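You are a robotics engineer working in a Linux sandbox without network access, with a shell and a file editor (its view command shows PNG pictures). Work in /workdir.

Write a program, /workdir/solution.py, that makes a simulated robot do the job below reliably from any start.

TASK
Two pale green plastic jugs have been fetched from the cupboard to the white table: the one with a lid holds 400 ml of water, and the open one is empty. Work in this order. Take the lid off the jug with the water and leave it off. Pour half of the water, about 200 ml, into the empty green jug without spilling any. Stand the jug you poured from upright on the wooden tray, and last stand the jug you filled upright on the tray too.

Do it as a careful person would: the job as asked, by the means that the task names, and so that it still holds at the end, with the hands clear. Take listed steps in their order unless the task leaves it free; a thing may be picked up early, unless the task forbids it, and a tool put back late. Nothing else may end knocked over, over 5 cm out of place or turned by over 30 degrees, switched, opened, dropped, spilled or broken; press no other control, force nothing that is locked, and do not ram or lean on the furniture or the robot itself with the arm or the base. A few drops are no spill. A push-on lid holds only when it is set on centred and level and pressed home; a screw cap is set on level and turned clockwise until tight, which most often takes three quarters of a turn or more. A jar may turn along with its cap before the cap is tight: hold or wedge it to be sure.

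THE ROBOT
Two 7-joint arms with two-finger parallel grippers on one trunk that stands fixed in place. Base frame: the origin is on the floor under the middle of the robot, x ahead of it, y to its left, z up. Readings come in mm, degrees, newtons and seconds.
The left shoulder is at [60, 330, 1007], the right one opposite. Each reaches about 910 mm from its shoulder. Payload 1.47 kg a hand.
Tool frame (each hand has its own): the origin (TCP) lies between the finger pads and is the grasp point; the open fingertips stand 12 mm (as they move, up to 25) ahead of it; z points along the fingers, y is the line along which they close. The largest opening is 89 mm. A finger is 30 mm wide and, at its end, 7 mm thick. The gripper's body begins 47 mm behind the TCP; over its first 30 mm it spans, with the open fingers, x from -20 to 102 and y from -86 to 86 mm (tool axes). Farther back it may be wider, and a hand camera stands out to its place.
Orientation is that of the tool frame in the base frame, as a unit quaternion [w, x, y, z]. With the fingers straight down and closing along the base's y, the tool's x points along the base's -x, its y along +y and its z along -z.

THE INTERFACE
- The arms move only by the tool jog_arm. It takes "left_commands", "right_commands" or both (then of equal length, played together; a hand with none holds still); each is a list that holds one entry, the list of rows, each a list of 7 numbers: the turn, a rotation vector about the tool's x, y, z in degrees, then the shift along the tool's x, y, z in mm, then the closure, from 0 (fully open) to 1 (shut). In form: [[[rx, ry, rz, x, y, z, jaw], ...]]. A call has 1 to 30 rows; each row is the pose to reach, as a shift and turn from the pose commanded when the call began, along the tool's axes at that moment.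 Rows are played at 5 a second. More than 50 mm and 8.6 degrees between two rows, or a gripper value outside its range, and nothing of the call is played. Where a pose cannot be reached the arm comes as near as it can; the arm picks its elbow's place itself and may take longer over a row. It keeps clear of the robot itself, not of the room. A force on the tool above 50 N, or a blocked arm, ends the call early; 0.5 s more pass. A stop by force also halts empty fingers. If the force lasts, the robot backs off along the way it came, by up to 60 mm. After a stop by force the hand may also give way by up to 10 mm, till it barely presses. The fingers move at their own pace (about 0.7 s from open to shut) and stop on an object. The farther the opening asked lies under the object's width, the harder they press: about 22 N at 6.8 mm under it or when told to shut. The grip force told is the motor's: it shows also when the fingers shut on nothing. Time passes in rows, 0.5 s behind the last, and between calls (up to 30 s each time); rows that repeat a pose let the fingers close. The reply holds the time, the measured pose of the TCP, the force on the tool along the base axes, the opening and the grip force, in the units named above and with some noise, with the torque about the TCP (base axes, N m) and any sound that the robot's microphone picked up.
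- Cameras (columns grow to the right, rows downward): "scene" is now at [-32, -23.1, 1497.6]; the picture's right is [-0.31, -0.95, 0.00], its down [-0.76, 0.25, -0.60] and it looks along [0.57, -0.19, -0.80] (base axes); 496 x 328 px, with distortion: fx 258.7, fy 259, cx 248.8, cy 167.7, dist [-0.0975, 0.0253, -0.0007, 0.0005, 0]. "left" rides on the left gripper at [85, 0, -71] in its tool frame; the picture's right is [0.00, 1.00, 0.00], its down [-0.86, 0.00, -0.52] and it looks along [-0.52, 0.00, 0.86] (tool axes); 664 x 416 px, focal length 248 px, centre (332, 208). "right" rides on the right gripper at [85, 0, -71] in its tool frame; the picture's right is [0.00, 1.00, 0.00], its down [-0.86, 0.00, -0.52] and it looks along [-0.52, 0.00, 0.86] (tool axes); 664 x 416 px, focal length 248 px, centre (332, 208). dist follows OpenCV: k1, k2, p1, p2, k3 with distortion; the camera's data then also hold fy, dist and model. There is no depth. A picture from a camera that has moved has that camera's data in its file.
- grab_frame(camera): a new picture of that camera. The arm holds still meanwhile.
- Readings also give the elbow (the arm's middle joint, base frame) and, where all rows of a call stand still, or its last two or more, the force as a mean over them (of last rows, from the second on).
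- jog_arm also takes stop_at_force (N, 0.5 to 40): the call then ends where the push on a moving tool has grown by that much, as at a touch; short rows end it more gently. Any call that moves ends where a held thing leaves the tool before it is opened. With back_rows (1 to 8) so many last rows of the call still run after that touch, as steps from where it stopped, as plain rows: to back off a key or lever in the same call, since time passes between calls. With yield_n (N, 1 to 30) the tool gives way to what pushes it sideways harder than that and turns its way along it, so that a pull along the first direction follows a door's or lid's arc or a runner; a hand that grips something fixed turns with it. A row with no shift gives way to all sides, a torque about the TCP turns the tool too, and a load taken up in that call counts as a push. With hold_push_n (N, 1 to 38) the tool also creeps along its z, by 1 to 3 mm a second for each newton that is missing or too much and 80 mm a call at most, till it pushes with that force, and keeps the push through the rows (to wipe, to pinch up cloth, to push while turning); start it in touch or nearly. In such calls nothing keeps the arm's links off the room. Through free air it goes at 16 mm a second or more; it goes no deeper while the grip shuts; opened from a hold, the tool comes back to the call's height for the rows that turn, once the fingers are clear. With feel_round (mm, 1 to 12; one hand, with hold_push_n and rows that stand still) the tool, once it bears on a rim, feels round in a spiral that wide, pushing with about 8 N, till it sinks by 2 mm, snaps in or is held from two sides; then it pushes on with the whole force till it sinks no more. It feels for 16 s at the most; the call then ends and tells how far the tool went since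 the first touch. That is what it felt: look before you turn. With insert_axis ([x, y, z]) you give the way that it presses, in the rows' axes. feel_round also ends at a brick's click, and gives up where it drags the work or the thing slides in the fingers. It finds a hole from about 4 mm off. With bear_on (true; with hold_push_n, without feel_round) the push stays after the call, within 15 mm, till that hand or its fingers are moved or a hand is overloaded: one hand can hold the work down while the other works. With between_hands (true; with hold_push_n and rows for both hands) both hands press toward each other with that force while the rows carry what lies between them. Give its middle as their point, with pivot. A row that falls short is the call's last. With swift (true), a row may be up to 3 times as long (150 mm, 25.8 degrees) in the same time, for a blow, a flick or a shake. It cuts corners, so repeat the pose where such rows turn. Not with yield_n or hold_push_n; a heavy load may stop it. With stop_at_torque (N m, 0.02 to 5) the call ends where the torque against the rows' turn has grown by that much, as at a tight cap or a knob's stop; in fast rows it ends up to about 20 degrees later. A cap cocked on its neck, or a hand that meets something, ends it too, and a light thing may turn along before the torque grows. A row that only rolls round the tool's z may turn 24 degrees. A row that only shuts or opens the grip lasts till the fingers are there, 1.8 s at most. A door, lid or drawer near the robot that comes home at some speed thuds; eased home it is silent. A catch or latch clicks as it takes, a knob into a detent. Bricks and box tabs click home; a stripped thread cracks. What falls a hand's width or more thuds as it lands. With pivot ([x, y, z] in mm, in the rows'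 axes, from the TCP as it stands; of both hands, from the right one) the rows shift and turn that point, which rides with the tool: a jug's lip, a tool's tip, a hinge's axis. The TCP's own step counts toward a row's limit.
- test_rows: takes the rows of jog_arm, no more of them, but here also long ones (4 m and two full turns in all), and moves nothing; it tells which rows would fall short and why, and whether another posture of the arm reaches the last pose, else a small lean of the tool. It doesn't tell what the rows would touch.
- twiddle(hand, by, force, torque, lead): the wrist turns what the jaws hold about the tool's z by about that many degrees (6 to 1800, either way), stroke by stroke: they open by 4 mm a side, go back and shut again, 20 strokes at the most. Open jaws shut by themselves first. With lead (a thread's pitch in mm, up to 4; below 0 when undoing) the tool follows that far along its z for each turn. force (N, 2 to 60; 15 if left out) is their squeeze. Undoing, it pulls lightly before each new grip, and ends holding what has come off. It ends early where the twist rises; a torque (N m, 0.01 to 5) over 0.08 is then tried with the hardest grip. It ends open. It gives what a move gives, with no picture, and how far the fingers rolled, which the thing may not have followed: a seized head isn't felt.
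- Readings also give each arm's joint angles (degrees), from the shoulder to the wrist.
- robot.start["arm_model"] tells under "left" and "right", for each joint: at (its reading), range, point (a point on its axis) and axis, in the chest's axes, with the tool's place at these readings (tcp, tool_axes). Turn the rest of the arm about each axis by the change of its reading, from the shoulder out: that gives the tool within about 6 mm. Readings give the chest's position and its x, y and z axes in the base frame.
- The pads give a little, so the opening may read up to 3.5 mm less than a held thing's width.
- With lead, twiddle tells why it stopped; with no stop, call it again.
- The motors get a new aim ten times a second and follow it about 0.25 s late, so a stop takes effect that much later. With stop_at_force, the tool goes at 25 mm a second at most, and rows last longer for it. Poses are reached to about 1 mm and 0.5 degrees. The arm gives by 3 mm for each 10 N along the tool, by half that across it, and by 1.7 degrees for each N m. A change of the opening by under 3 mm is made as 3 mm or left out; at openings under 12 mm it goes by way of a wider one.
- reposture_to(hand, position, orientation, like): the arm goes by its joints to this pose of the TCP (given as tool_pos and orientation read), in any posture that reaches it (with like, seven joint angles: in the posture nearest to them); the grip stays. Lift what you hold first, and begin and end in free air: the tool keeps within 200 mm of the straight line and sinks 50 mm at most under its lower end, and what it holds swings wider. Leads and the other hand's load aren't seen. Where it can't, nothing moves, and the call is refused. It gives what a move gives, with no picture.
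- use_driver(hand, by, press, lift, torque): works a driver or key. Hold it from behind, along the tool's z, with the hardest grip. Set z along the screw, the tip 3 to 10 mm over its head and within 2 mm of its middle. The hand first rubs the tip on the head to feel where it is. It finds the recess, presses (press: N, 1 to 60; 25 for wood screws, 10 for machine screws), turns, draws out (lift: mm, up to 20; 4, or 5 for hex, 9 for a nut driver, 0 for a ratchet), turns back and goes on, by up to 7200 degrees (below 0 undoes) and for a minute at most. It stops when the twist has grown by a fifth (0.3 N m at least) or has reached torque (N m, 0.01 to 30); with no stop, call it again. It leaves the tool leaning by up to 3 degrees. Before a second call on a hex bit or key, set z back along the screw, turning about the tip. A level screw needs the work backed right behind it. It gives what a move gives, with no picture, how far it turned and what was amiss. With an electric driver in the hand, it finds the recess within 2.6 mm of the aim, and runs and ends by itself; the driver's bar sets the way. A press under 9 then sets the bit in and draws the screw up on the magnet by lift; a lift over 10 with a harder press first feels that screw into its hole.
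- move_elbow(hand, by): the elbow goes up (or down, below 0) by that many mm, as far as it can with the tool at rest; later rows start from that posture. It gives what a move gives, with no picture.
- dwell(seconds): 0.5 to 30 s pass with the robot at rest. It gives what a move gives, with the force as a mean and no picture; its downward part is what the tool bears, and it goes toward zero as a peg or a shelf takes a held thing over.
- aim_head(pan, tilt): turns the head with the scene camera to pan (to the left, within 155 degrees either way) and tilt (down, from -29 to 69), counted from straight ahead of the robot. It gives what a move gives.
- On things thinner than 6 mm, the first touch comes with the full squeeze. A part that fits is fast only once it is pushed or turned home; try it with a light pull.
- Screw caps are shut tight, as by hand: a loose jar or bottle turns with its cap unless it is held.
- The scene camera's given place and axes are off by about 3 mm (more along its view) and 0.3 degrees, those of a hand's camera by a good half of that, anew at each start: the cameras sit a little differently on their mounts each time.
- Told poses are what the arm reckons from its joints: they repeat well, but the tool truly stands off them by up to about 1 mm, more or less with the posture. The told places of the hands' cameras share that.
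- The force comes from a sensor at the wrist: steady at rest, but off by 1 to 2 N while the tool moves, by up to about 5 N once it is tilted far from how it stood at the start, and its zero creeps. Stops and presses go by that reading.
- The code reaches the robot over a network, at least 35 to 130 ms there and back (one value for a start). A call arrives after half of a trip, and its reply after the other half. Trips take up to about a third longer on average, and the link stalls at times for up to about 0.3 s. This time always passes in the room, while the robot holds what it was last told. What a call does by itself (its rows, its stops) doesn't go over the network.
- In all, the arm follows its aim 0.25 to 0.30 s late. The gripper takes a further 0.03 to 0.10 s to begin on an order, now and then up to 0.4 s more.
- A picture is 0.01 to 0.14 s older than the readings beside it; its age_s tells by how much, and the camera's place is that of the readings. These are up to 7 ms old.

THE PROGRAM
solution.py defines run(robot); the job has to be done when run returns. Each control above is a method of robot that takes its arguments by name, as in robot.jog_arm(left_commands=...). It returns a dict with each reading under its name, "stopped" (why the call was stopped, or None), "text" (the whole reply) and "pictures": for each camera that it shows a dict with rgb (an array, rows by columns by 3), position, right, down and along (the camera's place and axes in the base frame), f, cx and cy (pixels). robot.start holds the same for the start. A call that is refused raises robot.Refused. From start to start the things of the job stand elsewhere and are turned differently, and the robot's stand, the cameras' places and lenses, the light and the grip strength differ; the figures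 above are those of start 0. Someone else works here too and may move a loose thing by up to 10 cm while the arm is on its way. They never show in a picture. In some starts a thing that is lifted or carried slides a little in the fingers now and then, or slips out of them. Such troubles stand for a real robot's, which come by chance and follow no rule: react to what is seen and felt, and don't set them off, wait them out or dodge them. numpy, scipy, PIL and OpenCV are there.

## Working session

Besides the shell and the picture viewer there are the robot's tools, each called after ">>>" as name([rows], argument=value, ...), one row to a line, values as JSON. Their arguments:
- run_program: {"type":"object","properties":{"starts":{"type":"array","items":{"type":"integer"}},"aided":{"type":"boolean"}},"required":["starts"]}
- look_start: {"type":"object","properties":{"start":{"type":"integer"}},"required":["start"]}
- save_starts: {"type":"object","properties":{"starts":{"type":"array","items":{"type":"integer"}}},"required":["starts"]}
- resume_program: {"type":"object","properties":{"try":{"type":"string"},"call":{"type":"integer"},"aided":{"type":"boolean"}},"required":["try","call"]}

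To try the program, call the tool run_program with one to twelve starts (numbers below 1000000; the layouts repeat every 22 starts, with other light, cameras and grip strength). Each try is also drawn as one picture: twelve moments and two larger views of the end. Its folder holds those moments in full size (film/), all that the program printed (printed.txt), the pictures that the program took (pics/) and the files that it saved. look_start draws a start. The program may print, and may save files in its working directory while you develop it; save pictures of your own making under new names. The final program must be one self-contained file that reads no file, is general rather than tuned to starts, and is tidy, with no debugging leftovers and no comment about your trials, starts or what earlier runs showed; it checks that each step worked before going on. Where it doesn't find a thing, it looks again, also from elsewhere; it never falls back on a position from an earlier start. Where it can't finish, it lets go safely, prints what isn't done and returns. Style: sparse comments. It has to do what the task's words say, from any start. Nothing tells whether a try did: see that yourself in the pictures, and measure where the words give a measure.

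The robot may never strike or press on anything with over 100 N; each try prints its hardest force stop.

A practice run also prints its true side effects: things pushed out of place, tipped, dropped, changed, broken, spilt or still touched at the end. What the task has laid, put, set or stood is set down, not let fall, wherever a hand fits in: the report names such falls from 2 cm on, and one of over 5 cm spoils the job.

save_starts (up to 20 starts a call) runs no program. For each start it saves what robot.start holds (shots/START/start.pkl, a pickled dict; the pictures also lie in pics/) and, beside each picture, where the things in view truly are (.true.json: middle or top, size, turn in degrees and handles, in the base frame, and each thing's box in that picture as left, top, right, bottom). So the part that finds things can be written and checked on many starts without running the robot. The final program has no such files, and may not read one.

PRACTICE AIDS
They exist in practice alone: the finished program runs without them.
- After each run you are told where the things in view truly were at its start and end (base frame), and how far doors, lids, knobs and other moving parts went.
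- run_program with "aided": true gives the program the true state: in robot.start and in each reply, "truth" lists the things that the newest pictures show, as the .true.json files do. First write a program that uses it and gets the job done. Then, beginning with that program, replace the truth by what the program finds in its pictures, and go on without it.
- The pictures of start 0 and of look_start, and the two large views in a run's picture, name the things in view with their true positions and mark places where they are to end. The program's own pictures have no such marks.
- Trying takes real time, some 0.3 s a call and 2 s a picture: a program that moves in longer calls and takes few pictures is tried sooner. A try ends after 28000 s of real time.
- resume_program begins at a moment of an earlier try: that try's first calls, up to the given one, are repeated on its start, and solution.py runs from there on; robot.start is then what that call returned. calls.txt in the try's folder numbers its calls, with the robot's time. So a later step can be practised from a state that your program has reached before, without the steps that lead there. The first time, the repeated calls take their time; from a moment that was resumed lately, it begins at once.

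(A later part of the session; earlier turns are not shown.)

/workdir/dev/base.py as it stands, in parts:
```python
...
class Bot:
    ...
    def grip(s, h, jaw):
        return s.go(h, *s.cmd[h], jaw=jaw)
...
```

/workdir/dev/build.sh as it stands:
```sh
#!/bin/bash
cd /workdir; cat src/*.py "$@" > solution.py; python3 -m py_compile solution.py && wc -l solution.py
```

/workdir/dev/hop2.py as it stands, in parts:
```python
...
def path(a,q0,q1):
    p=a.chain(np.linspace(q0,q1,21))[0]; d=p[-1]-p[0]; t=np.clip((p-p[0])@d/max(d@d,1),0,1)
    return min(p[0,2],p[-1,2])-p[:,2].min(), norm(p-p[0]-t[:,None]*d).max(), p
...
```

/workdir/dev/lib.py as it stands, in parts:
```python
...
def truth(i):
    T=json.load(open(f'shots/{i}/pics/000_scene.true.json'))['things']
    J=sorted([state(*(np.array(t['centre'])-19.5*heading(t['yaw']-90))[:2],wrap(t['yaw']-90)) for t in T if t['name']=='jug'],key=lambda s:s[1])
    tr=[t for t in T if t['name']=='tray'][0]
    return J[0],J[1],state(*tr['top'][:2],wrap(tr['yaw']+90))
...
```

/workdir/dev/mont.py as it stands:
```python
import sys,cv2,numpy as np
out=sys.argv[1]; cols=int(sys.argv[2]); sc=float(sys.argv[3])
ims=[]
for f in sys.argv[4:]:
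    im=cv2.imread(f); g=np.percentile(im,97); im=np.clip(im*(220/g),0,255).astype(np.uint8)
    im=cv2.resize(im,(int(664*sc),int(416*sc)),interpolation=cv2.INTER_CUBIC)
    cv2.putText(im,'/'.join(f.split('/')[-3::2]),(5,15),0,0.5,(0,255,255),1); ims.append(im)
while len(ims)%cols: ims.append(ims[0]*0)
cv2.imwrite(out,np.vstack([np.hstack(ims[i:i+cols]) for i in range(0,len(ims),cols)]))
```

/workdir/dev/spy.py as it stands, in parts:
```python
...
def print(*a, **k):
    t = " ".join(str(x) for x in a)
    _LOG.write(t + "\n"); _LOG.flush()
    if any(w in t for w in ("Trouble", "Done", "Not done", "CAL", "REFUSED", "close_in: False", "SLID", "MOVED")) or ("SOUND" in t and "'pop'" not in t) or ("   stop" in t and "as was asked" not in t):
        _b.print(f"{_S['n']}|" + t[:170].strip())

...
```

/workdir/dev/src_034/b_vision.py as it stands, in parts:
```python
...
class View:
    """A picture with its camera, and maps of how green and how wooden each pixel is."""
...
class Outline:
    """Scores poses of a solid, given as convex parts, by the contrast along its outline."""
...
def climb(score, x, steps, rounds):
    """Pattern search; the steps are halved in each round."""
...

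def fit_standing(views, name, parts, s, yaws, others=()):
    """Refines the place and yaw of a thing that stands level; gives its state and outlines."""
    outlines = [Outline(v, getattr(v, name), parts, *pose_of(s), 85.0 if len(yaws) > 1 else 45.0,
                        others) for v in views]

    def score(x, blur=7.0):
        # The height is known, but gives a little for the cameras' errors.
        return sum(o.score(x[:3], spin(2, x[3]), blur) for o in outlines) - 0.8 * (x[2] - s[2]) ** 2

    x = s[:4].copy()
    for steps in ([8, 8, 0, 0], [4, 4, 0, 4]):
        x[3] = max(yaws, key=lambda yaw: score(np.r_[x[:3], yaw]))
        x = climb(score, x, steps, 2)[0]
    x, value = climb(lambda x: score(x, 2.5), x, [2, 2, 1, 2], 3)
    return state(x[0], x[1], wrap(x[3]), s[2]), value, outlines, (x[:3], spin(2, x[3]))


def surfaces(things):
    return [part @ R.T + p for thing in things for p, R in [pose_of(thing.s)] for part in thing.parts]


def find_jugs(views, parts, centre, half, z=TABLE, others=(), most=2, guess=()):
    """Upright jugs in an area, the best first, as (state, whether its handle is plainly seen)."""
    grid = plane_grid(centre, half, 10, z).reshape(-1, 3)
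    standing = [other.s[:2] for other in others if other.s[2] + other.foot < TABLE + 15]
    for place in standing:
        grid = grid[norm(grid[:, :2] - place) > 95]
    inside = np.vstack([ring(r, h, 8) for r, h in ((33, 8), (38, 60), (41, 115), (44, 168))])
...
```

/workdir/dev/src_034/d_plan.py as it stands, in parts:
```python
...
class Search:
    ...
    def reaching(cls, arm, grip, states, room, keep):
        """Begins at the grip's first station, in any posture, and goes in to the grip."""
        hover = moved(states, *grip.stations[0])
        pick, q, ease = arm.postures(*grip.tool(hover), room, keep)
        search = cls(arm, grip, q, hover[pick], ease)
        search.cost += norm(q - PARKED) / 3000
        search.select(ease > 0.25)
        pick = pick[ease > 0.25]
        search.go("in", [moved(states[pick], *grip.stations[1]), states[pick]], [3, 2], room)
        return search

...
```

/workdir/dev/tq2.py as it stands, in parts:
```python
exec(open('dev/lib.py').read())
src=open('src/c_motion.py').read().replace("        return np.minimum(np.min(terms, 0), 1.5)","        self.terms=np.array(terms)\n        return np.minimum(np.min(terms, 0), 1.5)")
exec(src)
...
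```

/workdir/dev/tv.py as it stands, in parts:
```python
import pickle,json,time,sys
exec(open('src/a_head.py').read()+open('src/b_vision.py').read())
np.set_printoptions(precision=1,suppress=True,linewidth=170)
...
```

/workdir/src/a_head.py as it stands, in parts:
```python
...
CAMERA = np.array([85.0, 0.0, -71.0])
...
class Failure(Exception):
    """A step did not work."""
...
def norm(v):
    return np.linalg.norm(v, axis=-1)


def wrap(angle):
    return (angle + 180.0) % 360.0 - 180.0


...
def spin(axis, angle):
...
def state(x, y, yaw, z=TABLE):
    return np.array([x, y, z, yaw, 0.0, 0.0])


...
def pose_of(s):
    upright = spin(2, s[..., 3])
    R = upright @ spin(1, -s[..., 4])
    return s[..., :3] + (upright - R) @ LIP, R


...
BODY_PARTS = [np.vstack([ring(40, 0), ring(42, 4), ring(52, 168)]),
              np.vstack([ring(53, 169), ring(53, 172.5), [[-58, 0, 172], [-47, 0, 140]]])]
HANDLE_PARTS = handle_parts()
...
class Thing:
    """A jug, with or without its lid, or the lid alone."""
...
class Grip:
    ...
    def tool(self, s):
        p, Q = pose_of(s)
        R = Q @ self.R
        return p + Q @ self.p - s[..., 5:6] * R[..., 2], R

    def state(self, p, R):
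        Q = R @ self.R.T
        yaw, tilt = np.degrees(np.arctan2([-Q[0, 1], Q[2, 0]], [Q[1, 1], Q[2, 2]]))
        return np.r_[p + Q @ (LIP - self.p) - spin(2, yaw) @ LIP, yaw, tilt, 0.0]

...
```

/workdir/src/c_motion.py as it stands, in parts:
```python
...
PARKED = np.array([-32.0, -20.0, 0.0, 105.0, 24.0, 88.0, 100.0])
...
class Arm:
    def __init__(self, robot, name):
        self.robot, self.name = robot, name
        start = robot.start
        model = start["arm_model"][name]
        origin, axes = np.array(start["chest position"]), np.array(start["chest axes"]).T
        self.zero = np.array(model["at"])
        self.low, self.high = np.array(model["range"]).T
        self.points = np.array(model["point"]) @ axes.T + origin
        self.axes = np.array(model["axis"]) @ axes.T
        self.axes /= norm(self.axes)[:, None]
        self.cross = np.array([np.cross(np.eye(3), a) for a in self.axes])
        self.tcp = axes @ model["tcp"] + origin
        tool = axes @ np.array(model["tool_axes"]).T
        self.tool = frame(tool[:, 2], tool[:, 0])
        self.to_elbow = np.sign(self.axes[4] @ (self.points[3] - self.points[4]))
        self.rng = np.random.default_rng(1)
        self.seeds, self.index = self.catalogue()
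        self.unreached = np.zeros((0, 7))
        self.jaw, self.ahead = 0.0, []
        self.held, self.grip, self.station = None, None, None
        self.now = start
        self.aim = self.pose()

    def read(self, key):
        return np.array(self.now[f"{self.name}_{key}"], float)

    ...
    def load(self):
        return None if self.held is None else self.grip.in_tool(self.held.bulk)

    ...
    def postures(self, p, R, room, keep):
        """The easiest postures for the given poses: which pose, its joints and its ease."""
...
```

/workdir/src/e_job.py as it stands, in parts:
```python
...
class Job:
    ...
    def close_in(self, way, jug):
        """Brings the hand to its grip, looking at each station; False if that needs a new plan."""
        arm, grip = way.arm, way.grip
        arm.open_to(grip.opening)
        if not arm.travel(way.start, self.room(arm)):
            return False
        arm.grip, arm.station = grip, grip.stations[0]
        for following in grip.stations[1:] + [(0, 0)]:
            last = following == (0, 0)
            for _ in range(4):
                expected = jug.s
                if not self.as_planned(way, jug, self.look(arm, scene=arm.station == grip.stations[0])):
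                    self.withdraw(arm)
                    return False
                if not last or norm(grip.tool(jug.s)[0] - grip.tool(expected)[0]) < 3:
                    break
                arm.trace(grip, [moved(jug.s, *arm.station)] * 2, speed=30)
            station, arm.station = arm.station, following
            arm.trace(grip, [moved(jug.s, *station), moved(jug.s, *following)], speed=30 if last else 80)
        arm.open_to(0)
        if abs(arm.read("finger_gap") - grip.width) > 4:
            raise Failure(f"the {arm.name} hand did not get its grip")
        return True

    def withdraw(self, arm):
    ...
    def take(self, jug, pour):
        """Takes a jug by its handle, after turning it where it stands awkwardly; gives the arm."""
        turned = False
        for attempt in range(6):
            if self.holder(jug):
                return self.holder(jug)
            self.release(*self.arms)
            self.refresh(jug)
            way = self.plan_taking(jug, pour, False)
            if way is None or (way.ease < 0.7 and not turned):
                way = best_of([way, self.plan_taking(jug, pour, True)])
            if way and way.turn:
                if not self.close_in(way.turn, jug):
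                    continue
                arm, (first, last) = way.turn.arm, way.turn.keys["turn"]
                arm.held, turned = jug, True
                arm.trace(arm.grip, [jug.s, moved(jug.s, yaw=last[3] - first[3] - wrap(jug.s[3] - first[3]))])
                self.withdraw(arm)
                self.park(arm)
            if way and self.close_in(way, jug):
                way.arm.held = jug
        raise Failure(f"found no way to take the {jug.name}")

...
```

View /workdir/dev/o.png

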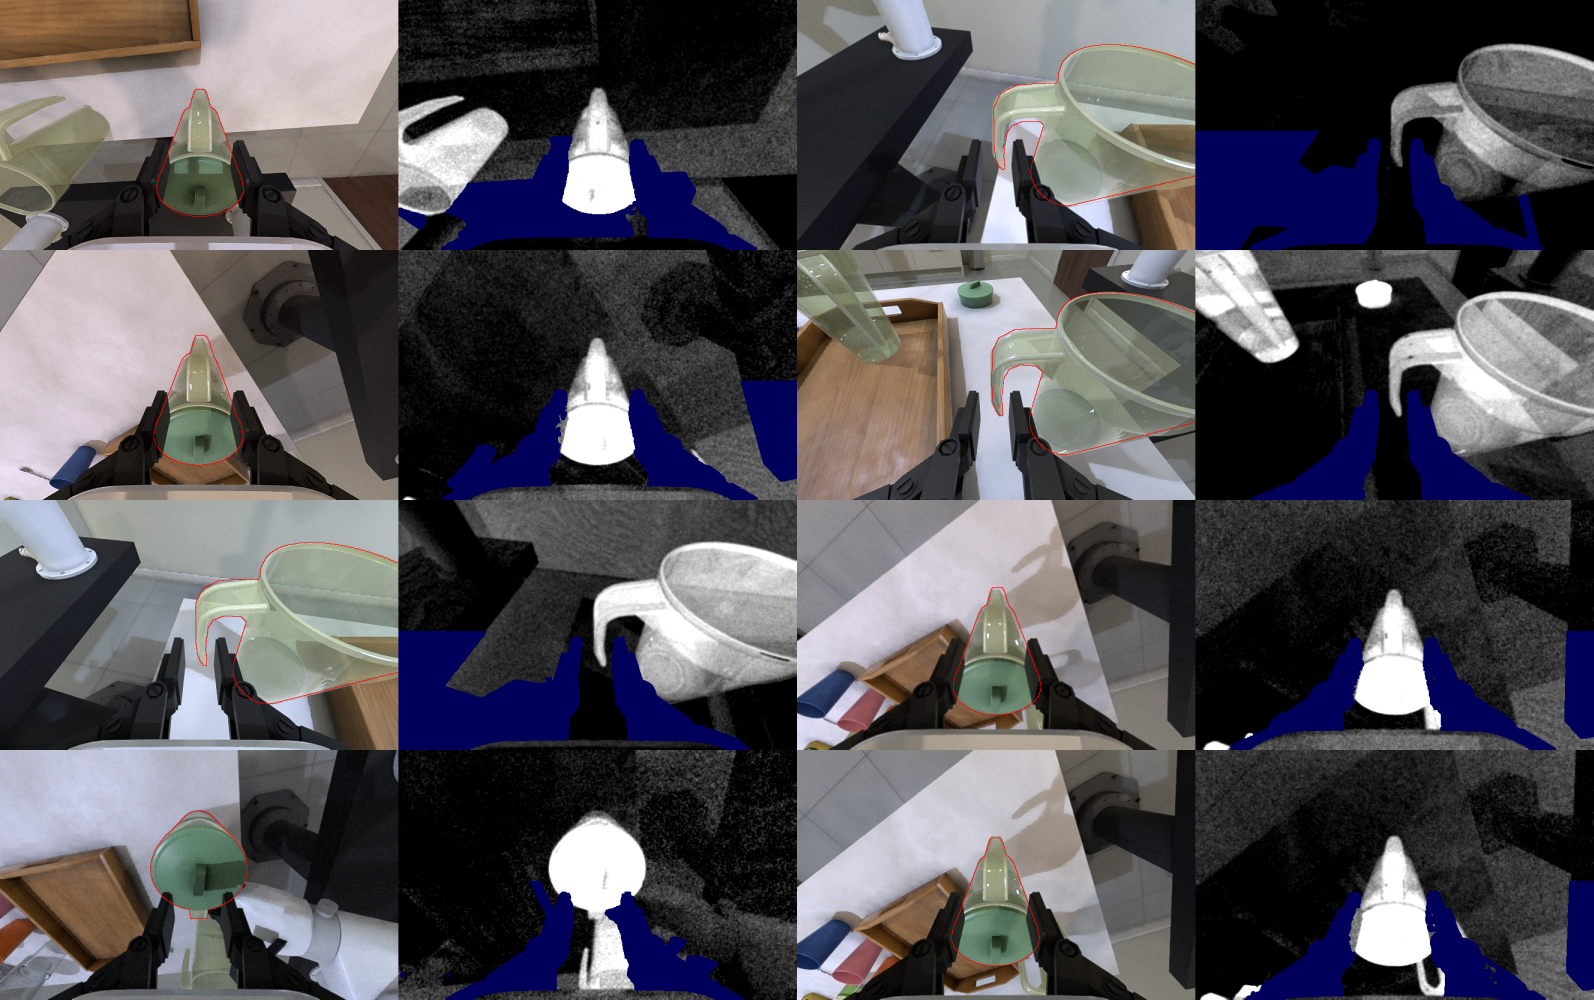

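```bash
cd /workdir; cp -r src dev/src_042; python3 - <<'E'
s=open('src/b_vision.py').read()
a=s.index('def fit_standing'); b=s.index('def surfaces')
new='''def fit_standing(views, name, parts, s, yaws, others=()):
    """Refines the place and yaw of a thing that stands level; gives its state and outlines."""
    outlines = [Outline(v, getattr(v, name), parts, *pose_of(s), 85.0 if len(yaws) > 1 else 45.0,
                        others) for v in views]
    # The height is known, but gives a little for the nearest camera's error along its view.
    nearest = min(views, key=lambda view: norm(view.eye - s[:3]))
    along = nearest.axes[:, 2] / max(-nearest.axes[2, 2], 0.5)

    def pose(x):
        return np.r_[x[:2], s[2]] + x[2] * along, spin(2, x[3])

    def score(x, blur=7.0):
        return sum(o.score(*pose(x), blur) for o in outlines) - PEN * x[2] ** 2

    def fit(error):
        x = np.r_[s[:2], error, s[3]]
        for steps in ([8, 8, 0, 0], [4, 4, 2, 4]):
            x[3] = max(yaws, key=lambda yaw: score(np.r_[x[:3], yaw]))
            x = climb(score, x, steps, 2)[0]
        return climb(lambda x: score(x, 2.5), x, [2, 2, 1, 2], 3)

    errors = (0, -5, 5) if norm(nearest.eye - s[:3]) < 450 else (0,)
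    x, value = max(map(fit, errors), key=lambda fitted: fitted[1])
    return state(*pose(x)[0][:2], wrap(x[3]), s[2]), value, outlines, pose(x)


'''
open('dev/vd.py','w').write("PEN=float(os.environ['PEN'])\n"+new)
E
r() { python3 -W ignore dev/u5.py "$@"; }
(PEN=0.4 r 1 s dev/vd.py > /tmp/a.txt; r 1 m >> /tmp/a.txt) & (PEN=0.2 r 1 s dev/vd.py > /tmp/b.txt; PEN=0.4 r 1 m dev/vd.py >> /tmp/b.txt) & sleep 570; cat /tmp/a.txt; echo; cat /tmp/b.txt; wait
```

```text
032_start70/pics/025_right.png full e [ 1.  -0.1  1.7] []
['1', 's', 'dev/vd.py'] bad 1 of 212 sure 211 time 1.39 err pct [[1.3, 3.1, 5.6], [1.9, 4.7, 6.9], [1.5, 2.5, 3.0], [2.5, 4.8, 6.7]]
030_start43/pics/053_right.png empty e [0.1 2.8 2.9] []
030_start50/pics/044_left.png empty e [-6.  -6.4  6.9] (array([ 7.2, -0.3]), -2, True)
030_start57/pics/042_left.png empty e [ 3.7 -4.1 -1.9] []
032_start71/pics/040_left.png empty e [-3.4  3.9  3.3] []
032_start73/pics/040_left.png empty e [-0.6  2.9 -0.9] []
034_start81/pics/052_left.png empty e [0.5 0.9 1.2] []
034_start82/pics/037_left.png empty e [-0.4  0.5 -2.2] []
036_start88/pics/176_right.png empty e [-1.8 -2.2  3.8] (array([-94.9,  91.9]), 90, True)
036_start90/pics/036_left.png empty e [-8.4  4.6  4.2] (array([-8.1, -5.5]), -3, True)
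037_start95/pics/051_right.png empty e [ 0.3 -2.3 -2.7] []
042_start107/pics/102_left.png empty e [ 4.4  2.4 -4.7] (array([-175.9,  -29.2]), -160, True)
042_start108/pics/082_left.png empty e [ 0.7 -1.3 -0.6] []
['1', 'm'] bad 12 of 205 sure 192 time 0.81 err pct [[1.6, 3.8, 15.9], [1.9, 4.5, 10.8], [1.0, 2.5, 13.6], [3.0, 5.2, 8.0]]

032_start70/pics/025_right.png full e [ 1.  -0.1  1.7] []
['1', 's', 'dev/vd.py'] bad 1 of 212 sure 211 time 1.39 err pct [[1.3, 3.1, 5.7], [1.9, 4.7, 7.1], [1.5, 2.5, 3.5], [2.5, 4.8, 6.7]]
Still running in the background as job /tmp/bash_jobs.1000/91ba2a913076 (pid 8952).
```

```bash
cat /tmp/b.txt
```

```text
032_start70/pics/025_right.png full e [ 1.  -0.1  1.7] []
['1', 's', 'dev/vd.py'] bad 1 of 212 sure 211 time 1.39 err pct [[1.3, 3.1, 5.7], [1.9, 4.7, 7.1], [1.5, 2.5, 3.5], [2.5, 4.8, 6.7]]
030_start43/pics/053_right.png empty e [0.1 2.8 2.9] []
030_start50/pics/044_left.png empty e [-6.  -6.4  6.9] (array([ 7.1, -0.5]), -2, True)
030_start57/pics/042_left.png empty e [ 3.7 -4.1 -1.9] []
032_start71/pics/040_left.png empty e [-3.4  3.9  3.3] []
032_start73/pics/040_left.png empty e [-0.6  2.9 -0.9] []
034_start81/pics/052_left.png empty e [0.5 0.9 1.2] []
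034_start82/pics/037_left.png empty e [-0.4  0.5 -2.2] []
036_start88/pics/176_right.png empty e [-1.8 -2.2  3.8] (array([-94. ,  91.3]), 90, True)
036_start90/pics/036_left.png empty e [-8.4  4.6  4.2] (array([-8.1, -5.5]), -3, True)
037_start95/pics/051_right.png empty e [ 0.3 -2.3 -2.7] []
042_start104/pics/095_left.png empty e [ 0.2 -0.9  4. ] (array([ -2.7, -10.6]), -4, True)
042_start107/pics/102_left.png empty e [ 4.4  2.4 -4.7] (array([-175.9,  -29.2]), -160, True)
042_start108/pics/082_left.png empty e [ 0.7 -1.3 -0.6] []
['1', 'm', 'dev/vd.py'] bad 13 of 205 sure 193 time 1.68 err pct [[1.5, 3.9, 15.0], [1.8, 4.5, 12.1], [1.0, 2.5, 12.7], [2.9, 5.1, 7.6]]
```

```bash
cd /workdir; python3 - <<'E'
s=open('src/b_vision.py').read()
a=s.index('def fit_standing'); b=s.index('def surfaces')
new=open('dev/vd.py').read().split('\n',1)[1].replace('PEN','0.4')
open('src/b_vision.py','w').write(s[:a]+new+s[b:])

def rep(f,a,b):
    s=open(f).read(); assert s.count(a)==1,(f,a,s.count(a)); open(f,'w').write(s.replace(a,b))
rep('src/c_motion.py',"""        self.unreached = np.zeros((0, 7))
""","""        # Postures that could not be reached, and camera places from which a grip was given up.
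        self.unreached, self.balked = np.zeros((0, 7)), np.zeros((0, 3))
""")
rep('src/d_plan.py',"""        pick, q, ease = arm.postures(*grip.tool(hover), room, keep)
        search = cls(arm, grip, q, hover[pick], ease)
        search.cost += norm(q - PARKED) / 3000
""","""        p, R = grip.tool(hover)
        pick, q, ease = arm.postures(p, R, room, keep)
        search = cls(arm, grip, q, hover[pick], ease)
        balks = (norm((p + R @ CAMERA)[pick, None] - arm.balked) < 60).sum(1)
        search.cost += norm(q - PARKED) / 3000 + 0.3 * balks
""")
rep('src/e_job.py',"""        arm.grip, arm.station = grip, grip.stations[0]
""","""        arm.grip, arm.station = grip, grip.stations[0]
        arm.balked = np.vstack([arm.balked, arm.aim[0] + arm.aim[1] @ CAMERA])
""")
rep('src/e_job.py',"""            raise Failure(f"the {arm.name} hand did not get its grip")
""","""            raise Failure(f"the {arm.name} hand did not get its grip")
        arm.balked = arm.balked[:-1]
""")
rep('src/e_job.py',"if way is None or (way.ease < 0.7 and not turned):","if way is None or (way.ease < 0.7 and not turned) or attempt > 2:")
E
cat > dev/u7.py <<'E'
import re
exec(open('dev/lib.py').read())
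old={}; exec(''.join(open(f).read() for f in sorted(glob.glob('dev/src_042/*.py'))),old)
D=[]
for f in sorted(glob.glob('runs/042_*')+glob.glob('runs/032_*')):
    grabs=[int(l.split()[0]) for l in open(f+'/calls.txt') if 'grab_frame' in l]
    pics=[p for p in sorted(glob.glob(f+'/pics/*.png')) if not os.path.basename(p).startswith('000')]
    pic=dict(zip(grabs,pics)); lid=True; row=[]
    for l in open(f+'/log.txt'):
        if "'pop'" in l: lid=False
        m=re.match(r'\[(\d+) \d+s\] locate: (\w+) jug (\w+) (\d)v \[(.*?)\]',l)
        if m: n,name,k,s=int(m[1]),m[2],int(m[4]),state(*np.array(m[5].split(),float))
        w=re.match(r'   water_in (\w+) jug (\w+) from (\d+)',l); c=re.match(r'   CAL filled jug holds (\d+)',l)
        if w or c:
            V=[View(load(pic[i])) for i in range(n-k+1,n+1)]
            v=min(V,key=lambda v:abs(norm(v.eye-s[:3])-int(w[3]))) if w else V[0]
            a,b=(fn(v,Thing('j',s,lid=lid and name=='full')) or 0 for fn in (old['water_in'],water_in))
            row.append(f"{a:.0f}>{b:.0f}"); D.append((bool(c),name=='full',b-a if a and b else np.nan))
    print(f[5:],*row)
D=np.array(D,float)
for k,m in (('cal',D[:,0]==1),('full',D[:,1]==1),('gauge',(D[:,0]==0)&(D[:,1]==0))): print(k,np.nanmean(D[m,2]),np.nanstd(D[m,2]))
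E
python3 -W ignore dev/u7.py
```

```text
032_start67 409>406 397>397 129>132 205>205 197>200
032_start68 403>400 137>140 197>202 191>191
032_start69 412>415 397>397 137>135 197>197 180>180
032_start70 400>403 393>397 154>154 217>217 205>205
032_start71 397>397 397>393 146>149 208>211 197>191
032_start72 412>409 121>121 180>180 197>197
032_start73 403>403 135>132 205>205 208>205
032_start74 400>403 390>390 140>143 214>217 197>191
032_start75 406>409 102>104 188>188 205>205
032_start76 403>400 126>129 191>194 188>188
032_start77 412>412 400>397 126>132 214>205 194>194
032_start78 406>409 393>397 129>129 205>217 211>211
042_start100 400>406 132>132 200>202 208>205
042_start101 409>403 137>0 197>200 191>194
042_start102 409>406 137>137 208>205 194>194
042_start103 406>406 124>124 200>200 200>205
042_start104 403>400 132>132 188>188 194>194
042_start105 400>397 99>99 191>188 0>194 194>197
042_start106 403>406 140>140 182>182 182>182
042_start107 403>400 107>107 182>182 185>185
042_start108 400>409 137>137 194>194 205>205
042_start109 409>406 129>129 197>197 197>200
042_start110 403>409 393>397 0>0 0>0 113>113 214>214 191>194
042_start111 409>412 397>397 151>154 205>205 200>202
cal 0.23832823212409573 2.6008571567591003
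full 0.3776826563225854 3.4929682794830184
gauge 0.780485170627282 2.8022233867952893
```

```bash
cd /workdir; cat > dev/u8.py <<'E'
import re
exec(open('dev/lib.py').read())
old={}; exec(''.join(open(f).read() for f in sorted(glob.glob('dev/src_042/*.py'))),old)
D=[]
for f in sorted(glob.glob(sys.argv[1])):
    grabs=[int(l.split()[0]) for l in open(f+'/calls.txt') if 'grab_frame' in l]
    pics=[p for p in sorted(glob.glob(f+'/pics/*.png')) if not os.path.basename(p).startswith('000')]
    pic=dict(zip(grabs,pics)); row=[]; T=truth(int(re.search(r'start(\d+)',f)[1])%22); seen=0
    for l in open(f+'/log.txt'):
        m=re.match(r'\[(\d+) \d+s\] (locate_tray|survey)',l)
        if not m: continue
        n=int(m[1]); seen+=1
        if seen>9: break
        if m[2]=='survey':
            V=[View(load(pic[i])) for i in grabs[:3]]
            for ns in (old,globals()):
                J=ns['find_jugs'](V,HANDLE_PARTS+BODY_PARTS,(560,-50),(300,550),most=4)[:2]; J=sorted([s for s,_ in J],key=lambda s:s[1]); tr=ns['find_tray'](V)
                row.append('S'+' '.join(f"{norm((a-b)[:2]):.0f}/{abs(wrap(a[3]-b[3])):.0f}" for a,b in zip(J+[tr],T)))
            continue
        ids=[n]
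        while ids[0]-1 in pic and len(ids)<3: ids.insert(0,ids[0]-1)
        if len(ids)==2: ids=ids[1:]
        V=[View(load(pic[i])) for i in ids]
        r=[ns['find_tray'](V,T[2]+[2,-2,0,0,0,0]) for ns in (old,globals())]
        e=[np.nan if x is None else norm((x-T[2])[:2]) for x in r]; D.append([len(ids)]+e)
        row.append(f"{len(ids)}v {e[0]:.0f}>{e[1]:.0f}")
    print(f[5:],' | '.join(row),flush=True)
D=np.array(D)
for k in (1,3): print(k,np.nanpercentile(D[D[:,0]==k,1:],[50,90,100],axis=0).T,np.isnan(D[D[:,0]==k]).sum(0))
E
(python3 -W ignore dev/u8.py 'runs/042_*' > /tmp/a.txt & python3 -W ignore dev/u8.py 'runs/032_*' > /tmp/b.txt; wait); cat /tmp/a.txt /tmp/b.txt
```

```text
042_start100 S2/0 1/2 6/0 | S2/0 1/1 3/0 | 3v 4>2 | 1v 17>16 | 3v 2>2 | 3v 4>1 | 3v 3>2 | 1v nan>nan | 3v 2>2 | 3v 2>1
042_start101 S6/0 3/1 7/1 | S5/0 4/1 7/1 | 3v 6>6 | 1v 8>12 | 3v 3>3 | 3v 6>7 | 3v 7>7 | 1v 14>14 | 3v 3>2 | 3v 6>8
042_start102 S5/2 3/0 6/0 | S4/2 3/1 7/0 | 3v 7>7 | 1v 6>6 | 3v 4>3 | 3v 6>6 | 3v 4>6 | 1v 6>6 | 3v 5>5 | 3v 6>7
042_start103 S5/0 2/1 2/0 | S4/0 3/0 3/0 | 3v 4>3 | 1v 14>13 | 3v 6>8 | 3v 3>4 | 3v 3>4 | 1v 19>19 | 3v 5>5 | 3v 2>4
042_start104 S3/0 3/1 6/0 | S3/0 3/0 10/0 | 3v 6>5 | 1v 8>7 | 3v 4>4 | 3v 9>10 | 3v 7>7 | 1v 4>5 | 3v 6>1 | 3v 10>10
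042_start105 S1/1 5/1 2/0 | S1/4 5/1 1/0 | 3v 1>1 | 1v 5>5 | 3v 5>4 | 3v 3>4 | 3v 3>2 | 3v 4>4 | 3v 2>2 | 3v 3>4
042_start106 S3/0 1/1 4/0 | S3/0 1/0 4/0 | 3v 4>6 | 1v 3>3 | 3v 6>6 | 3v 7>6 | 3v 6>6 | 1v 6>3 | 3v 2>2 | 3v 4>6
042_start107 S2/1 1/2 5/0 | S2/0 1/2 2/1 | 3v 4>2 | 1v 5>5 | 3v 3>4 | 3v 6>7 | 3v 6>7 | 1v 14>14 | 3v 4>2 | 3v 6>6
042_start108 S5/1 4/1 5/1 | S5/0 4/0 6/0 | 3v 5>7 | 1v 15>14 | 3v 2>2 | 3v 8>6 | 3v 7>7 | 1v 4>4 | 3v 0>2 | 3v 7>8
042_start109 S2/0 1/1 3/2 | S2/0 1/1 4/2 | 3v 6>6 | 1v 7>7 | 3v 2>3 | 3v 5>5 | 3v 5>5 | 1v 4>3 | 3v 3>3 | 3v 5>5
042_start110 S0/1 1/1 6/0 | S1/2 1/1 5/1 | 3v 6>6 | 3v 7>3 | 1v 10>9 | 3v 3>3 | 3v 6>6 | 3v 5>4 | 1v 9>9 | 3v 3>2
042_start111 S4/1 4/2 1/0 | S4/1 4/1 7/0 | 3v 6>2 | 3v 6>7 | 1v 3>4 | 3v 6>4 | 3v 6>6 | 3v 6>7 | 1v 4>4 | 3v 2>2
1 [[ 6.3 14.8 19.1]
 [ 6.6 14.3 18.9]] [0 1 1]
3 [[4.7 6.8 9.6]
 [4.5 7.2 9.8]] [0 0 0]
032_start67 S6/0 2/2 8/0 | S5/1 3/2 9/0 | 3v 6>5 | 3v 4>6 | 3v 4>2 | 3v 7>8 | 3v 6>8 | 3v 2>3 | 3v 7>8
032_start68 S3/2 2/2 2/0 | S3/2 2/2 2/0 | 3v 9>7 | 3v 4>3 | 3v 8>8 | 3v 3>0 | 3v 4>4 | 3v 8>9
032_start69 S3/2 1/2 6/0 | S2/1 1/2 6/0 | 3v 4>4 | 3v 5>4 | 3v 3>1 | 3v 4>4 | 3v 5>5 | 3v 3>2 | 3v 5>5
032_start70 S5/3 3/3 4/0 | S4/3 3/3 4/0 | 3v 5>5 | 3v 5>6 | 3v 6>3 | 3v 5>5 | 3v 6>4 | 3v 1>1 | 3v 6>6
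032_start71 S2/0 2/1 8/0 | S1/0 2/1 8/0 | 3v 8>7 | 3v 7>8 | 3v 0>0 | 3v 8>7 | 3v 7>6 | 3v 4>1 | 3v 7>7
032_start72 S5/0 5/2 11/2 | S5/0 4/2 8/0 | 3v 9>7 | 3v 3>3 | 3v 8>8 | 3v 7>8 | 3v 7>6 | 3v 7>6
032_start73 S1/0 4/0 3/0 | S1/1 3/0 3/0 | 3v 2>3 | 3v 4>4 | 3v 2>3 | 3v 4>4 | 3v 4>4 | 3v 1>3
032_start74 S4/3 0/1 5/0 | S3/1 1/2 6/0 | 3v 5>4 | 3v 5>4 | 3v 4>1 | 3v 6>5 | 3v 6>6 | 3v 4>4 | 3v 6>6
032_start75 S3/1 2/1 5/1 | S2/1 2/2 4/1 | 3v 4>6 | 3v 2>3 | 3v 6>6 | 3v 4>5 | 3v 0>1 | 3v 6>6
032_start76 S2/0 2/0 2/0 | S2/0 2/0 1/0 | 3v 2>2 | 3v 5>5 | 3v 4>3 | 3v 4>3 | 3v 2>2 | 3v 3>3
032_start77 S4/2 3/0 9/0 | S4/2 1/2 9/0 | 3v 9>4 | 3v 7>5 | 3v 6>5 | 3v 10>4 | 3v 9>8 | 3v 1>1 | 3v 9>8
032_start78 S3/0 3/2 2/0 | S2/0 3/1 6/0 | 3v 0>3 | 3v 0>4 | 3v 4>4 | 3v 2>3 | 3v 3>2 | 3v 2>1 | 3v 2>3
1 [nan nan] [0 0 0]
3 [[ 4.7  8.1 10. ]
 [ 4.3  7.5  8.9]] [0 0 0]
```

```bash
cd /workdir; dev/build.sh dev/spy.py
```

```text
1628 solution.py
```

>>> run_program(starts=[105], aided=true)

```text
start 105: the program ran to its end; ended at 404 s after 175 calls; force stops 0; side effects: none; picture: runs/043_start105/film.png
truly, at the start (base frame, mm): jug middle [457.0, -271.0, 797.0], turned 170.0 degrees; jug middle [472.0, -84.0, 797.0], turned 115.0 degrees; tray top [770.0, -155.0, 719.0], turned -90.0 degrees; jug lid middle [454.0, -290.0, 882.0], turned 170.0 degrees
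truly, at the end (base frame, mm): jug middle [755.0, -77.0, 806.0], turned -76.0 degrees; jug middle [771.0, -262.0, 806.0], turned 42.0 degrees; tray top [770.0, -155.0, 719.0], turned -90.0 degrees
145|CAL filled jug holds 197; poured 199; water 403; lag 2.3
175|Done.
```

>>> run_program(starts=[112,113,114,115,116,117,118,119,120,121,122,123])

```text
start 112: the program ran to its end; ended at 347 s after 165 calls; force stops 0; side effects: none; picture: runs/044_start112/film.png
truly, at the start (base frame, mm): jug middle [468.0, -125.0, 797.0], turned -19.0 degrees; jug middle [563.0, 72.0, 797.0], turned 16.0 degrees; tray top [820.0, 23.0, 719.0], turned -90.0 degrees; jug lid middle [474.0, -107.0, 882.0], turned -19.0 degrees
truly, at the end (base frame, mm): jug middle [782.0, -63.0, 806.0], turned -115.0 degrees; jug middle [785.0, 105.0, 806.0], turned -53.0 degrees; tray top [820.0, 23.0, 719.0], turned -90.0 degrees
132|CAL filled jug holds 191; poured 198; water 406; lag 1.7
165|Done.

start 113: the program ran to its end; ended at 405 s after 176 calls; force stops 0; side effects: none; picture: runs/044_start113/film.png
truly, at the start (base frame, mm): jug middle [475.0, -247.0, 797.0], turned -143.0 degrees; jug middle [544.0, 23.0, 797.0], turned 78.0 degrees; tray top [820.0, -104.0, 719.0], turned -90.0 degrees; jug lid middle [487.0, -262.0, 882.0], turned -143.0 degrees
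truly, at the end (base frame, mm): jug middle [814.0, -6.0, 806.0], turned -90.0 degrees; jug middle [835.0, -214.0, 806.0], turned 53.0 degrees; tray top [820.0, -104.0, 719.0], turned -90.0 degrees
146|CAL filled jug holds 200; poured 200; water 403; lag 1.9
176|Done.

start 114: the program ran to its end; ended at 414 s after 175 calls; force stops 0; side effects: none; picture: runs/044_start114/film.png
truly, at the start (base frame, mm): jug middle [410.0, -217.0, 797.0], turned 85.0 degrees; jug middle [420.0, 30.0, 797.0], turned 74.0 degrees; tray top [676.0, -30.0, 719.0], turned -90.0 degrees; jug lid middle [391.0, -215.0, 882.0], turned 85.0 degrees
truly, at the end (base frame, mm): jug middle [662.0, -108.0, 806.0], turned -108.0 degrees; jug middle [703.0, 81.0, 806.0], turned 121.0 degrees; tray top [676.0, -30.0, 719.0], turned -90.0 degrees
145|CAL filled jug holds 194; poured 206; water 406; lag 1.5
175|Done.

start 115: the program ran to its end; ended at 438 s after 206 calls; force stops 0; side effects: none; picture: runs/044_start115/film.png
truly, at the start (base frame, mm): jug middle [502.0, -187.0, 797.0], turned -142.0 degrees; jug middle [509.0, 11.0, 797.0], turned 114.0 degrees; tray top [827.0, -30.0, 719.0], turned -90.0 degrees; jug lid middle [514.0, -202.0, 882.0], turned -142.0 degrees
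truly, at the end (base frame, mm): jug middle [824.0, -128.0, 806.0], turned -119.0 degrees; jug middle [831.0, 91.0, 806.0], turned 135.0 degrees; tray top [827.0, -30.0, 719.0], turned -90.0 degrees
173|CAL filled jug holds 197; poured 202; water 397; lag 1.7
206|Done.

start 116: the program ran to its end; ended at 416 s after 180 calls; force stops 0; side effects: none; picture: runs/044_start116/film.png
truly, at the start (base frame, mm): jug middle [409.0, -123.0, 797.0], turned 14.0 degrees; jug middle [579.0, -1.0, 797.0], turned 5.0 degrees; tray top [817.0, -30.0, 719.0], turned -90.0 degrees; jug lid middle [404.0, -104.0, 882.0], turned 14.0 degrees
truly, at the end (base frame, mm): jug middle [807.0, -111.0, 806.0], turned -126.0 degrees; jug middle [813.0, 37.0, 806.0], turned -56.0 degrees; tray top [817.0, -30.0, 719.0], turned -90.0 degrees
147|CAL filled jug holds 197; poured 202; water 403; lag 1.6
180|Done.

start 117: the program ran to its end; ended at 402 s after 168 calls; force stops 0; side effects: none; picture: runs/044_start117/film.png
truly, at the start (base frame, mm): jug middle [510.0, -275.0, 797.0], turned 6.0 degrees; jug middle [513.0, -2.0, 797.0], turned -144.0 degrees; tray top [770.0, -117.0, 719.0], turned -90.0 degrees; jug lid middle [508.0, -256.0, 882.0], turned 6.0 degrees
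truly, at the end (base frame, mm): jug middle [785.0, 0.0, 806.0], turned 120.0 degrees; jug middle [744.0, -228.0, 806.0], turned -65.0 degrees; tray top [770.0, -117.0, 719.0], turned -90.0 degrees
138|CAL filled jug holds 214; poured 202; water 406; lag 2.3
168|Done.

start 118: the program ran to its end; ended at 406 s after 174 calls; force stops 0; side effects: none; picture: runs/044_start118/film.png
truly, at the start (base frame, mm): jug middle [445.0, -233.0, 797.0], turned 171.0 degrees; jug middle [468.0, 28.0, 797.0], turned 120.0 degrees; tray top [770.0, -55.0, 719.0], turned -90.0 degrees; jug lid middle [442.0, -252.0, 882.0], turned 171.0 degrees
truly, at the end (base frame, mm): jug middle [754.0, 24.0, 806.0], turned -77.0 degrees; jug middle [751.0, -178.0, 806.0], turned 50.0 degrees; tray top [770.0, -55.0, 719.0], turned -90.0 degrees
144|CAL filled jug holds 197; poured 199; water 415; lag 2.7
174|Done.

start 119: the program ran to its end; ended at 380 s after 174 calls; force stops 0; side effects: none; picture: runs/044_start119/film.png
truly, at the start (base frame, mm): jug middle [520.0, -277.0, 797.0], turned -30.0 degrees; jug middle [509.0, -83.0, 797.0], turned 170.0 degrees; tray top [763.0, -95.0, 719.0], turned -89.0 degrees; jug lid middle [530.0, -260.0, 882.0], turned -30.0 degrees
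truly, at the end (base frame, mm): jug middle [736.0, -190.0, 806.0], turned -91.0 degrees; jug middle [764.0, -3.0, 806.0], turned 176.0 degrees; tray top [763.0, -95.0, 719.0], turned -89.0 degrees
141|CAL filled jug holds 191; poured 202; water 403; lag 1.3
174|Done.

start 120: the program ran to its end; ended at 479 s after 219 calls; force stops 0; side effects: none; picture: runs/044_start120/film.png
truly, at the start (base frame, mm): jug middle [520.0, -384.0, 797.0], turned -30.0 degrees; jug middle [524.0, -194.0, 797.0], turned -2.0 degrees; tray top [770.0, -217.0, 719.0], turned -90.0 degrees; jug lid middle [530.0, -367.0, 882.0], turned -30.0 degrees
truly, at the end (base frame, mm): jug middle [781.0, -143.0, 806.0], turned -72.0 degrees; jug middle [754.0, -331.0, 806.0], turned -52.0 degrees; tray top [770.0, -217.0, 719.0], turned -90.0 degrees
186|CAL filled jug holds 197; poured 200; water 400; lag 1.6
219|Done.

start 121: the program ran to its end; ended at 384 s after 177 calls; force stops 0; side effects: none; picture: runs/044_start121/film.png
truly, at the start (base frame, mm): jug middle [478.0, -264.0, 797.0], turned -21.0 degrees; jug middle [521.0, -31.0, 797.0], turned 131.0 degrees; tray top [770.0, -83.0, 719.0], turned -90.0 degrees; jug lid middle [485.0, -246.0, 882.0], turned -21.0 degrees
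truly, at the end (base frame, mm): jug middle [753.0, 24.0, 806.0], turned -79.0 degrees; jug middle [737.0, -171.0, 806.0], turned -174.0 degrees; tray top [770.0, -83.0, 719.0], turned -90.0 degrees
144|CAL filled jug holds 202; poured 204; water 400; lag 1.5
177|Done.

start 122: the program ran to its end; ended at 435 s after 192 calls; force stops 0; side effects: none; picture: runs/044_start122/film.png
truly, at the start (base frame, mm): jug middle [513.0, -226.0, 797.0], turned -176.0 degrees; jug middle [492.0, 153.0, 797.0], turned -77.0 degrees; tray top [742.0, 20.0, 719.0], turned -90.0 degrees; jug lid middle [514.0, -245.0, 882.0], turned -176.0 degrees
truly, at the end (base frame, mm): jug middle [718.0, -77.0, 806.0], turned -38.0 degrees; jug middle [735.0, 119.0, 806.0], turned -143.0 degrees; tray top [742.0, 20.0, 719.0], turned -90.0 degrees
161|CAL filled jug holds 185; poured 198; water 393; lag 1.9
192|Done.

start 123: the program ran to its end; ended at 398 s after 180 calls; force stops 0; side effects: none; picture: runs/044_start123/film.png
truly, at the start (base frame, mm): jug middle [520.0, -343.0, 797.0], turned -30.0 degrees; jug middle [515.0, -94.0, 797.0], turned 47.0 degrees; tray top [770.0, -176.0, 719.0], turned -90.0 degrees; jug lid middle [530.0, -326.0, 882.0], turned -30.0 degrees
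truly, at the end (base frame, mm): jug middle [764.0, -84.0, 806.0], turned -80.0 degrees; jug middle [777.0, -290.0, 806.0], turned 49.0 degrees; tray top [770.0, -176.0, 719.0], turned -90.0 degrees
43|MOVED empty jug by [ 2. 77.] True
44|[44 106s] close_in: False r+0 e1.00 c0.86 ['in', 'pull', 'to stand', 'down', 'out'] yaw -162 gap 40.5 0.1 F [-0.1 -0.2 -0.7]
88|[88 192s] check_grip: SLID [ 93.   -8.1 128. ] fit [0.  0.5 6.5] [0.  0.5 0. ] sup 0.91 [ 453.2  -65.9  744.8 -131.3   54.     0. ]
101|[101 225s] check_grip: SLID [ 93.   -8.1 128. ] fit [0.  0.5 0. ] [ 0.  -0.5  0. ] sup 0.92 [ 456.2  -60.9  748.7 -131.3   54.     0. ]
121|[121 280s] check_grip: SLID [ 93.  -12.6 130.5] fit [ 0.  -4.5  2.5] [0. 5. 0.] sup 0.93 [ 782.9  -80.5  795.2 -173.1    0.     0. ]
148|CAL filled jug holds 191; poured 197; water 400; lag 2.4
180|Done.
```

```bash
cd /workdir; sed -n 1,52p runs/044_start123/log.txt | cut -c1-170; ls runs/044_start123/pics | grep png | head -34 | tr '\n' ' '; grep grab runs/044_start123/calls.txt | head -30 | awk '{printf "%s ", $1}'
```

```text
   repost 2 left [  3.4 -10.3   2.7  96.3  12.   90.5 -18. ] off [ 4.   0.  -3.4  0.1 -0.6 -0.1  0.8]
   lid_colour 0.07
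   lid_colour 0.20
[10 21s] survey: (array([ 532.6, -323.6, -120.5]), '', array([501.7, -80.4, -42. ]), '', array([ 774.1, -169.9,    0. ]), '', 1545)
[13 21s] locate: full jug True 3v [ 530.8 -325.  -120.5] 
[13 21s] locate_tray: True [ 772.9 -177.5    0.5] 
[13 21s] locate: empty jug True 3v [501.6 -80.5 -42. ] 
[13 21s] plan_taking: full jug turning False None turn None
[13 21s] plan_taking: full jug turning True l+1 e0.87 c0.95 ['in'] yaw -164 turn r+0 e1.00 c0.07 ['in', 'turn', 'out'] yaw -120
[18 49s] locate: empty jug True 2v [503.4 -79.9 -41. ] 
[18 49s] locate: full jug True 2v [ 530.9 -325.1 -120.5] 
[20 55s] locate: full jug True 1v [ 532.  -322.9 -120. ] 
[22 62s] close_in: True r+0 e1.00 c0.07 ['in', 'turn', 'out'] yaw -120 gap 26.0 27.9 F [-0.2 -0.1 -0.1]
[32 79s] locate: empty jug False 2v [503.4 -79.9 -41. ] 
[32 79s] locate: full jug True 2v [ 529.2 -322.2 -163.5] 
[34 87s] locate: full jug True 1v [ 528.7 -322.4 -161. ] 
   water_in full jug 400 from 291
[36 91s] locate: full jug True 1v [ 528.3 -322.6 -161.5] 
[38 96s] close_in: True l+1 e0.87 c0.95 ['in'] yaw -164 gap 8.7 28.3 F [-0.6 -4.5  0.7]
   repost 40 right [-61.8  -2.5  50.2 107.4   4.1  80.8  47.4] off [ 4.8  0.2 -4.7 -0.  -0.2 -0.2  0.3]
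[43 103s] locate: empty jug True 2v [505.4  -2.9 -41. ] 
   MOVED empty jug by [ 2. 77.] True 
[44 106s] close_in: False r+0 e1.00 c0.86 ['in', 'pull', 'to stand', 'down', 'out'] yaw -162 gap 40.5 0.1 F [-0.1 -0.2 -0.7]
[50 113s] locate: empty jug True 2v [504.8  -2.6 -40.5] 
[50 113s] locate: full jug True 2v [ 527.1 -320.3 -162. ] 
   tab -4.0
[52 119s] locate: full jug True 1v [ 527.4 -320.2 -162. ] 
   tab -4.0
[54 124s] close_in: True r+0 e0.76 c1.20 ['in', 'pull', 'to stand', 'down', 'out'] yaw -162 gap 10.3 28.1 F [-0.5  0.5  0.2]
[55 125s] downward: right -0.07 z 710.0
   SOUND 56 {'heard': 'pop'}
[58 135s] downward: right 0.56 z 760.0
   stop 65 jog_arm stopped in row 9 (right hand): the force on the tool changed by as much as was asked; the commanded pose now lies on the row's line, as far along as t 
   stop 66 jog_arm stopped in row 5 (right hand): the force on the tool changed by as much as was asked; the commanded pose now lies on the row's line, as far along as t 
[68 158s] set_down: 
   lid_colour 0.06
   lid_colour 0.04
   lid at None expected [ 540.2 -170.6]
[74 172s] watch: right [ 630.3 -153.7 1022. ]
[76 172s] locate: empty jug True 2v [506.2  -5.  -43. ] 
[84 181s] locate: empty jug True 3v [506.4  -5.2 -42.5] 
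[84 181s] check_grip: [ 93.   -8.6 121.5] fit [0.  2.5 5. ] [0. 0. 0.] sup 0.88 [ 403.5 -116.   785.  -130.8   -0.     0. ] 
[85 192s] tip: 54.0 poured 0 of 400 lag 1.9 q [-23.2  43.8  84.1 147.8  10.2 -54.2   7.4]
[88 192s] locate: empty jug True 3v [506.4  -4.2 -43.5] 
[88 192s] check_grip: SLID [ 93.   -8.1 128. ] fit [0.  0.5 6.5] [0.  0.5 0. ] sup 0.91 [ 453.2  -65.9  744.8 -131.3   54.     0. ] 
[89 198s] tip: 54.0 poured 0 of 400 lag 1.9 q [-25.5  43.4  85.4 148.3   9.9 -53.    7.6]
[90 201s] tip: 61.6 poured 0 of 400 lag 1.9 q [-31.1  49.3  87.7 149.2   5.4 -51.4  10.8]
[92 208s] tip: 69.1 poured 0 of 400 lag 1.9 q [-35.1  54.9  89.4 149.5   2.3 -49.6  13.9]
[94 219s] tip: 54.0 poured 0 of 400 lag 1.9 q [-25.6  42.8  85.2 148.2   9.6 -52.7   8.3]
[97 219s] locate: empty jug True 3v [505.9  -4.2 -44. ] 
   water_in empty jug 115 from 474
[98 225s] tip: 54.0 poured 123 of 400 lag 2.2 q [-25.7  42.7  85.4 148.4   9.7 -52.7   8.4]
000_left.png 000_right.png 000_scene.png 009_left.png 010_right.png 012_scene.png 014_left.png 015_right.png 016_scene.png 021_right.png 022_scene.png 025_right.png 040_left.png 041_scene.png 044_left.png 046_left.png 054_right.png 055_scene.png 062_right.png 063_scene.png 065_right.png 088_left.png 089_right.png 090_scene.png 094_right.png 095_scene.png 101_left.png 102_right.png 103_scene.png 106_left.png 107_right.png 108_scene.png 117_left.png 118_right.png 7 8 9 11 12 13 17 18 20 31 32 34 36 42 43 49 50 52 70 71 72 75 76 82 83 84 86 87 88 95 
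```

```bash
cd /workdir; P=runs/044_start123/pics; python3 dev/mont.py dev/o.png 3 0.8 $P/016_scene.png $P/022_scene.png $P/041_scene.png $P/055_scene.png $P/090_scene.png $P/089_right.png; sed -n 20,44p runs/044_start123/calls.txt | tr '\n' ';'
```

```text
20 55.5 s grab_frame;21 60.5 s jog_arm;22 61.7 s jog_arm;23 64.8 s jog_arm;24 65.8 s jog_arm;25 69.3 s jog_arm;26 71.4 s reposture_to;27 72.8 s reposture_to;28 74.0 s jog_arm;29 76.9 s reposture_to;30 79.3 s reposture_to;31 79.4 s grab_frame;32 79.6 s grab_frame;33 86.7 s jog_arm;34 86.8 s grab_frame;35 90.8 s jog_arm;36 91.0 s grab_frame;37 95.0 s jog_arm;38 96.3 s jog_arm;39 98.9 s jog_arm;40 101.2 s reposture_to;41 103.1 s reposture_to;42 103.2 s grab_frame;43 103.4 s grab_frame;44 105.5 s jog_arm;
```

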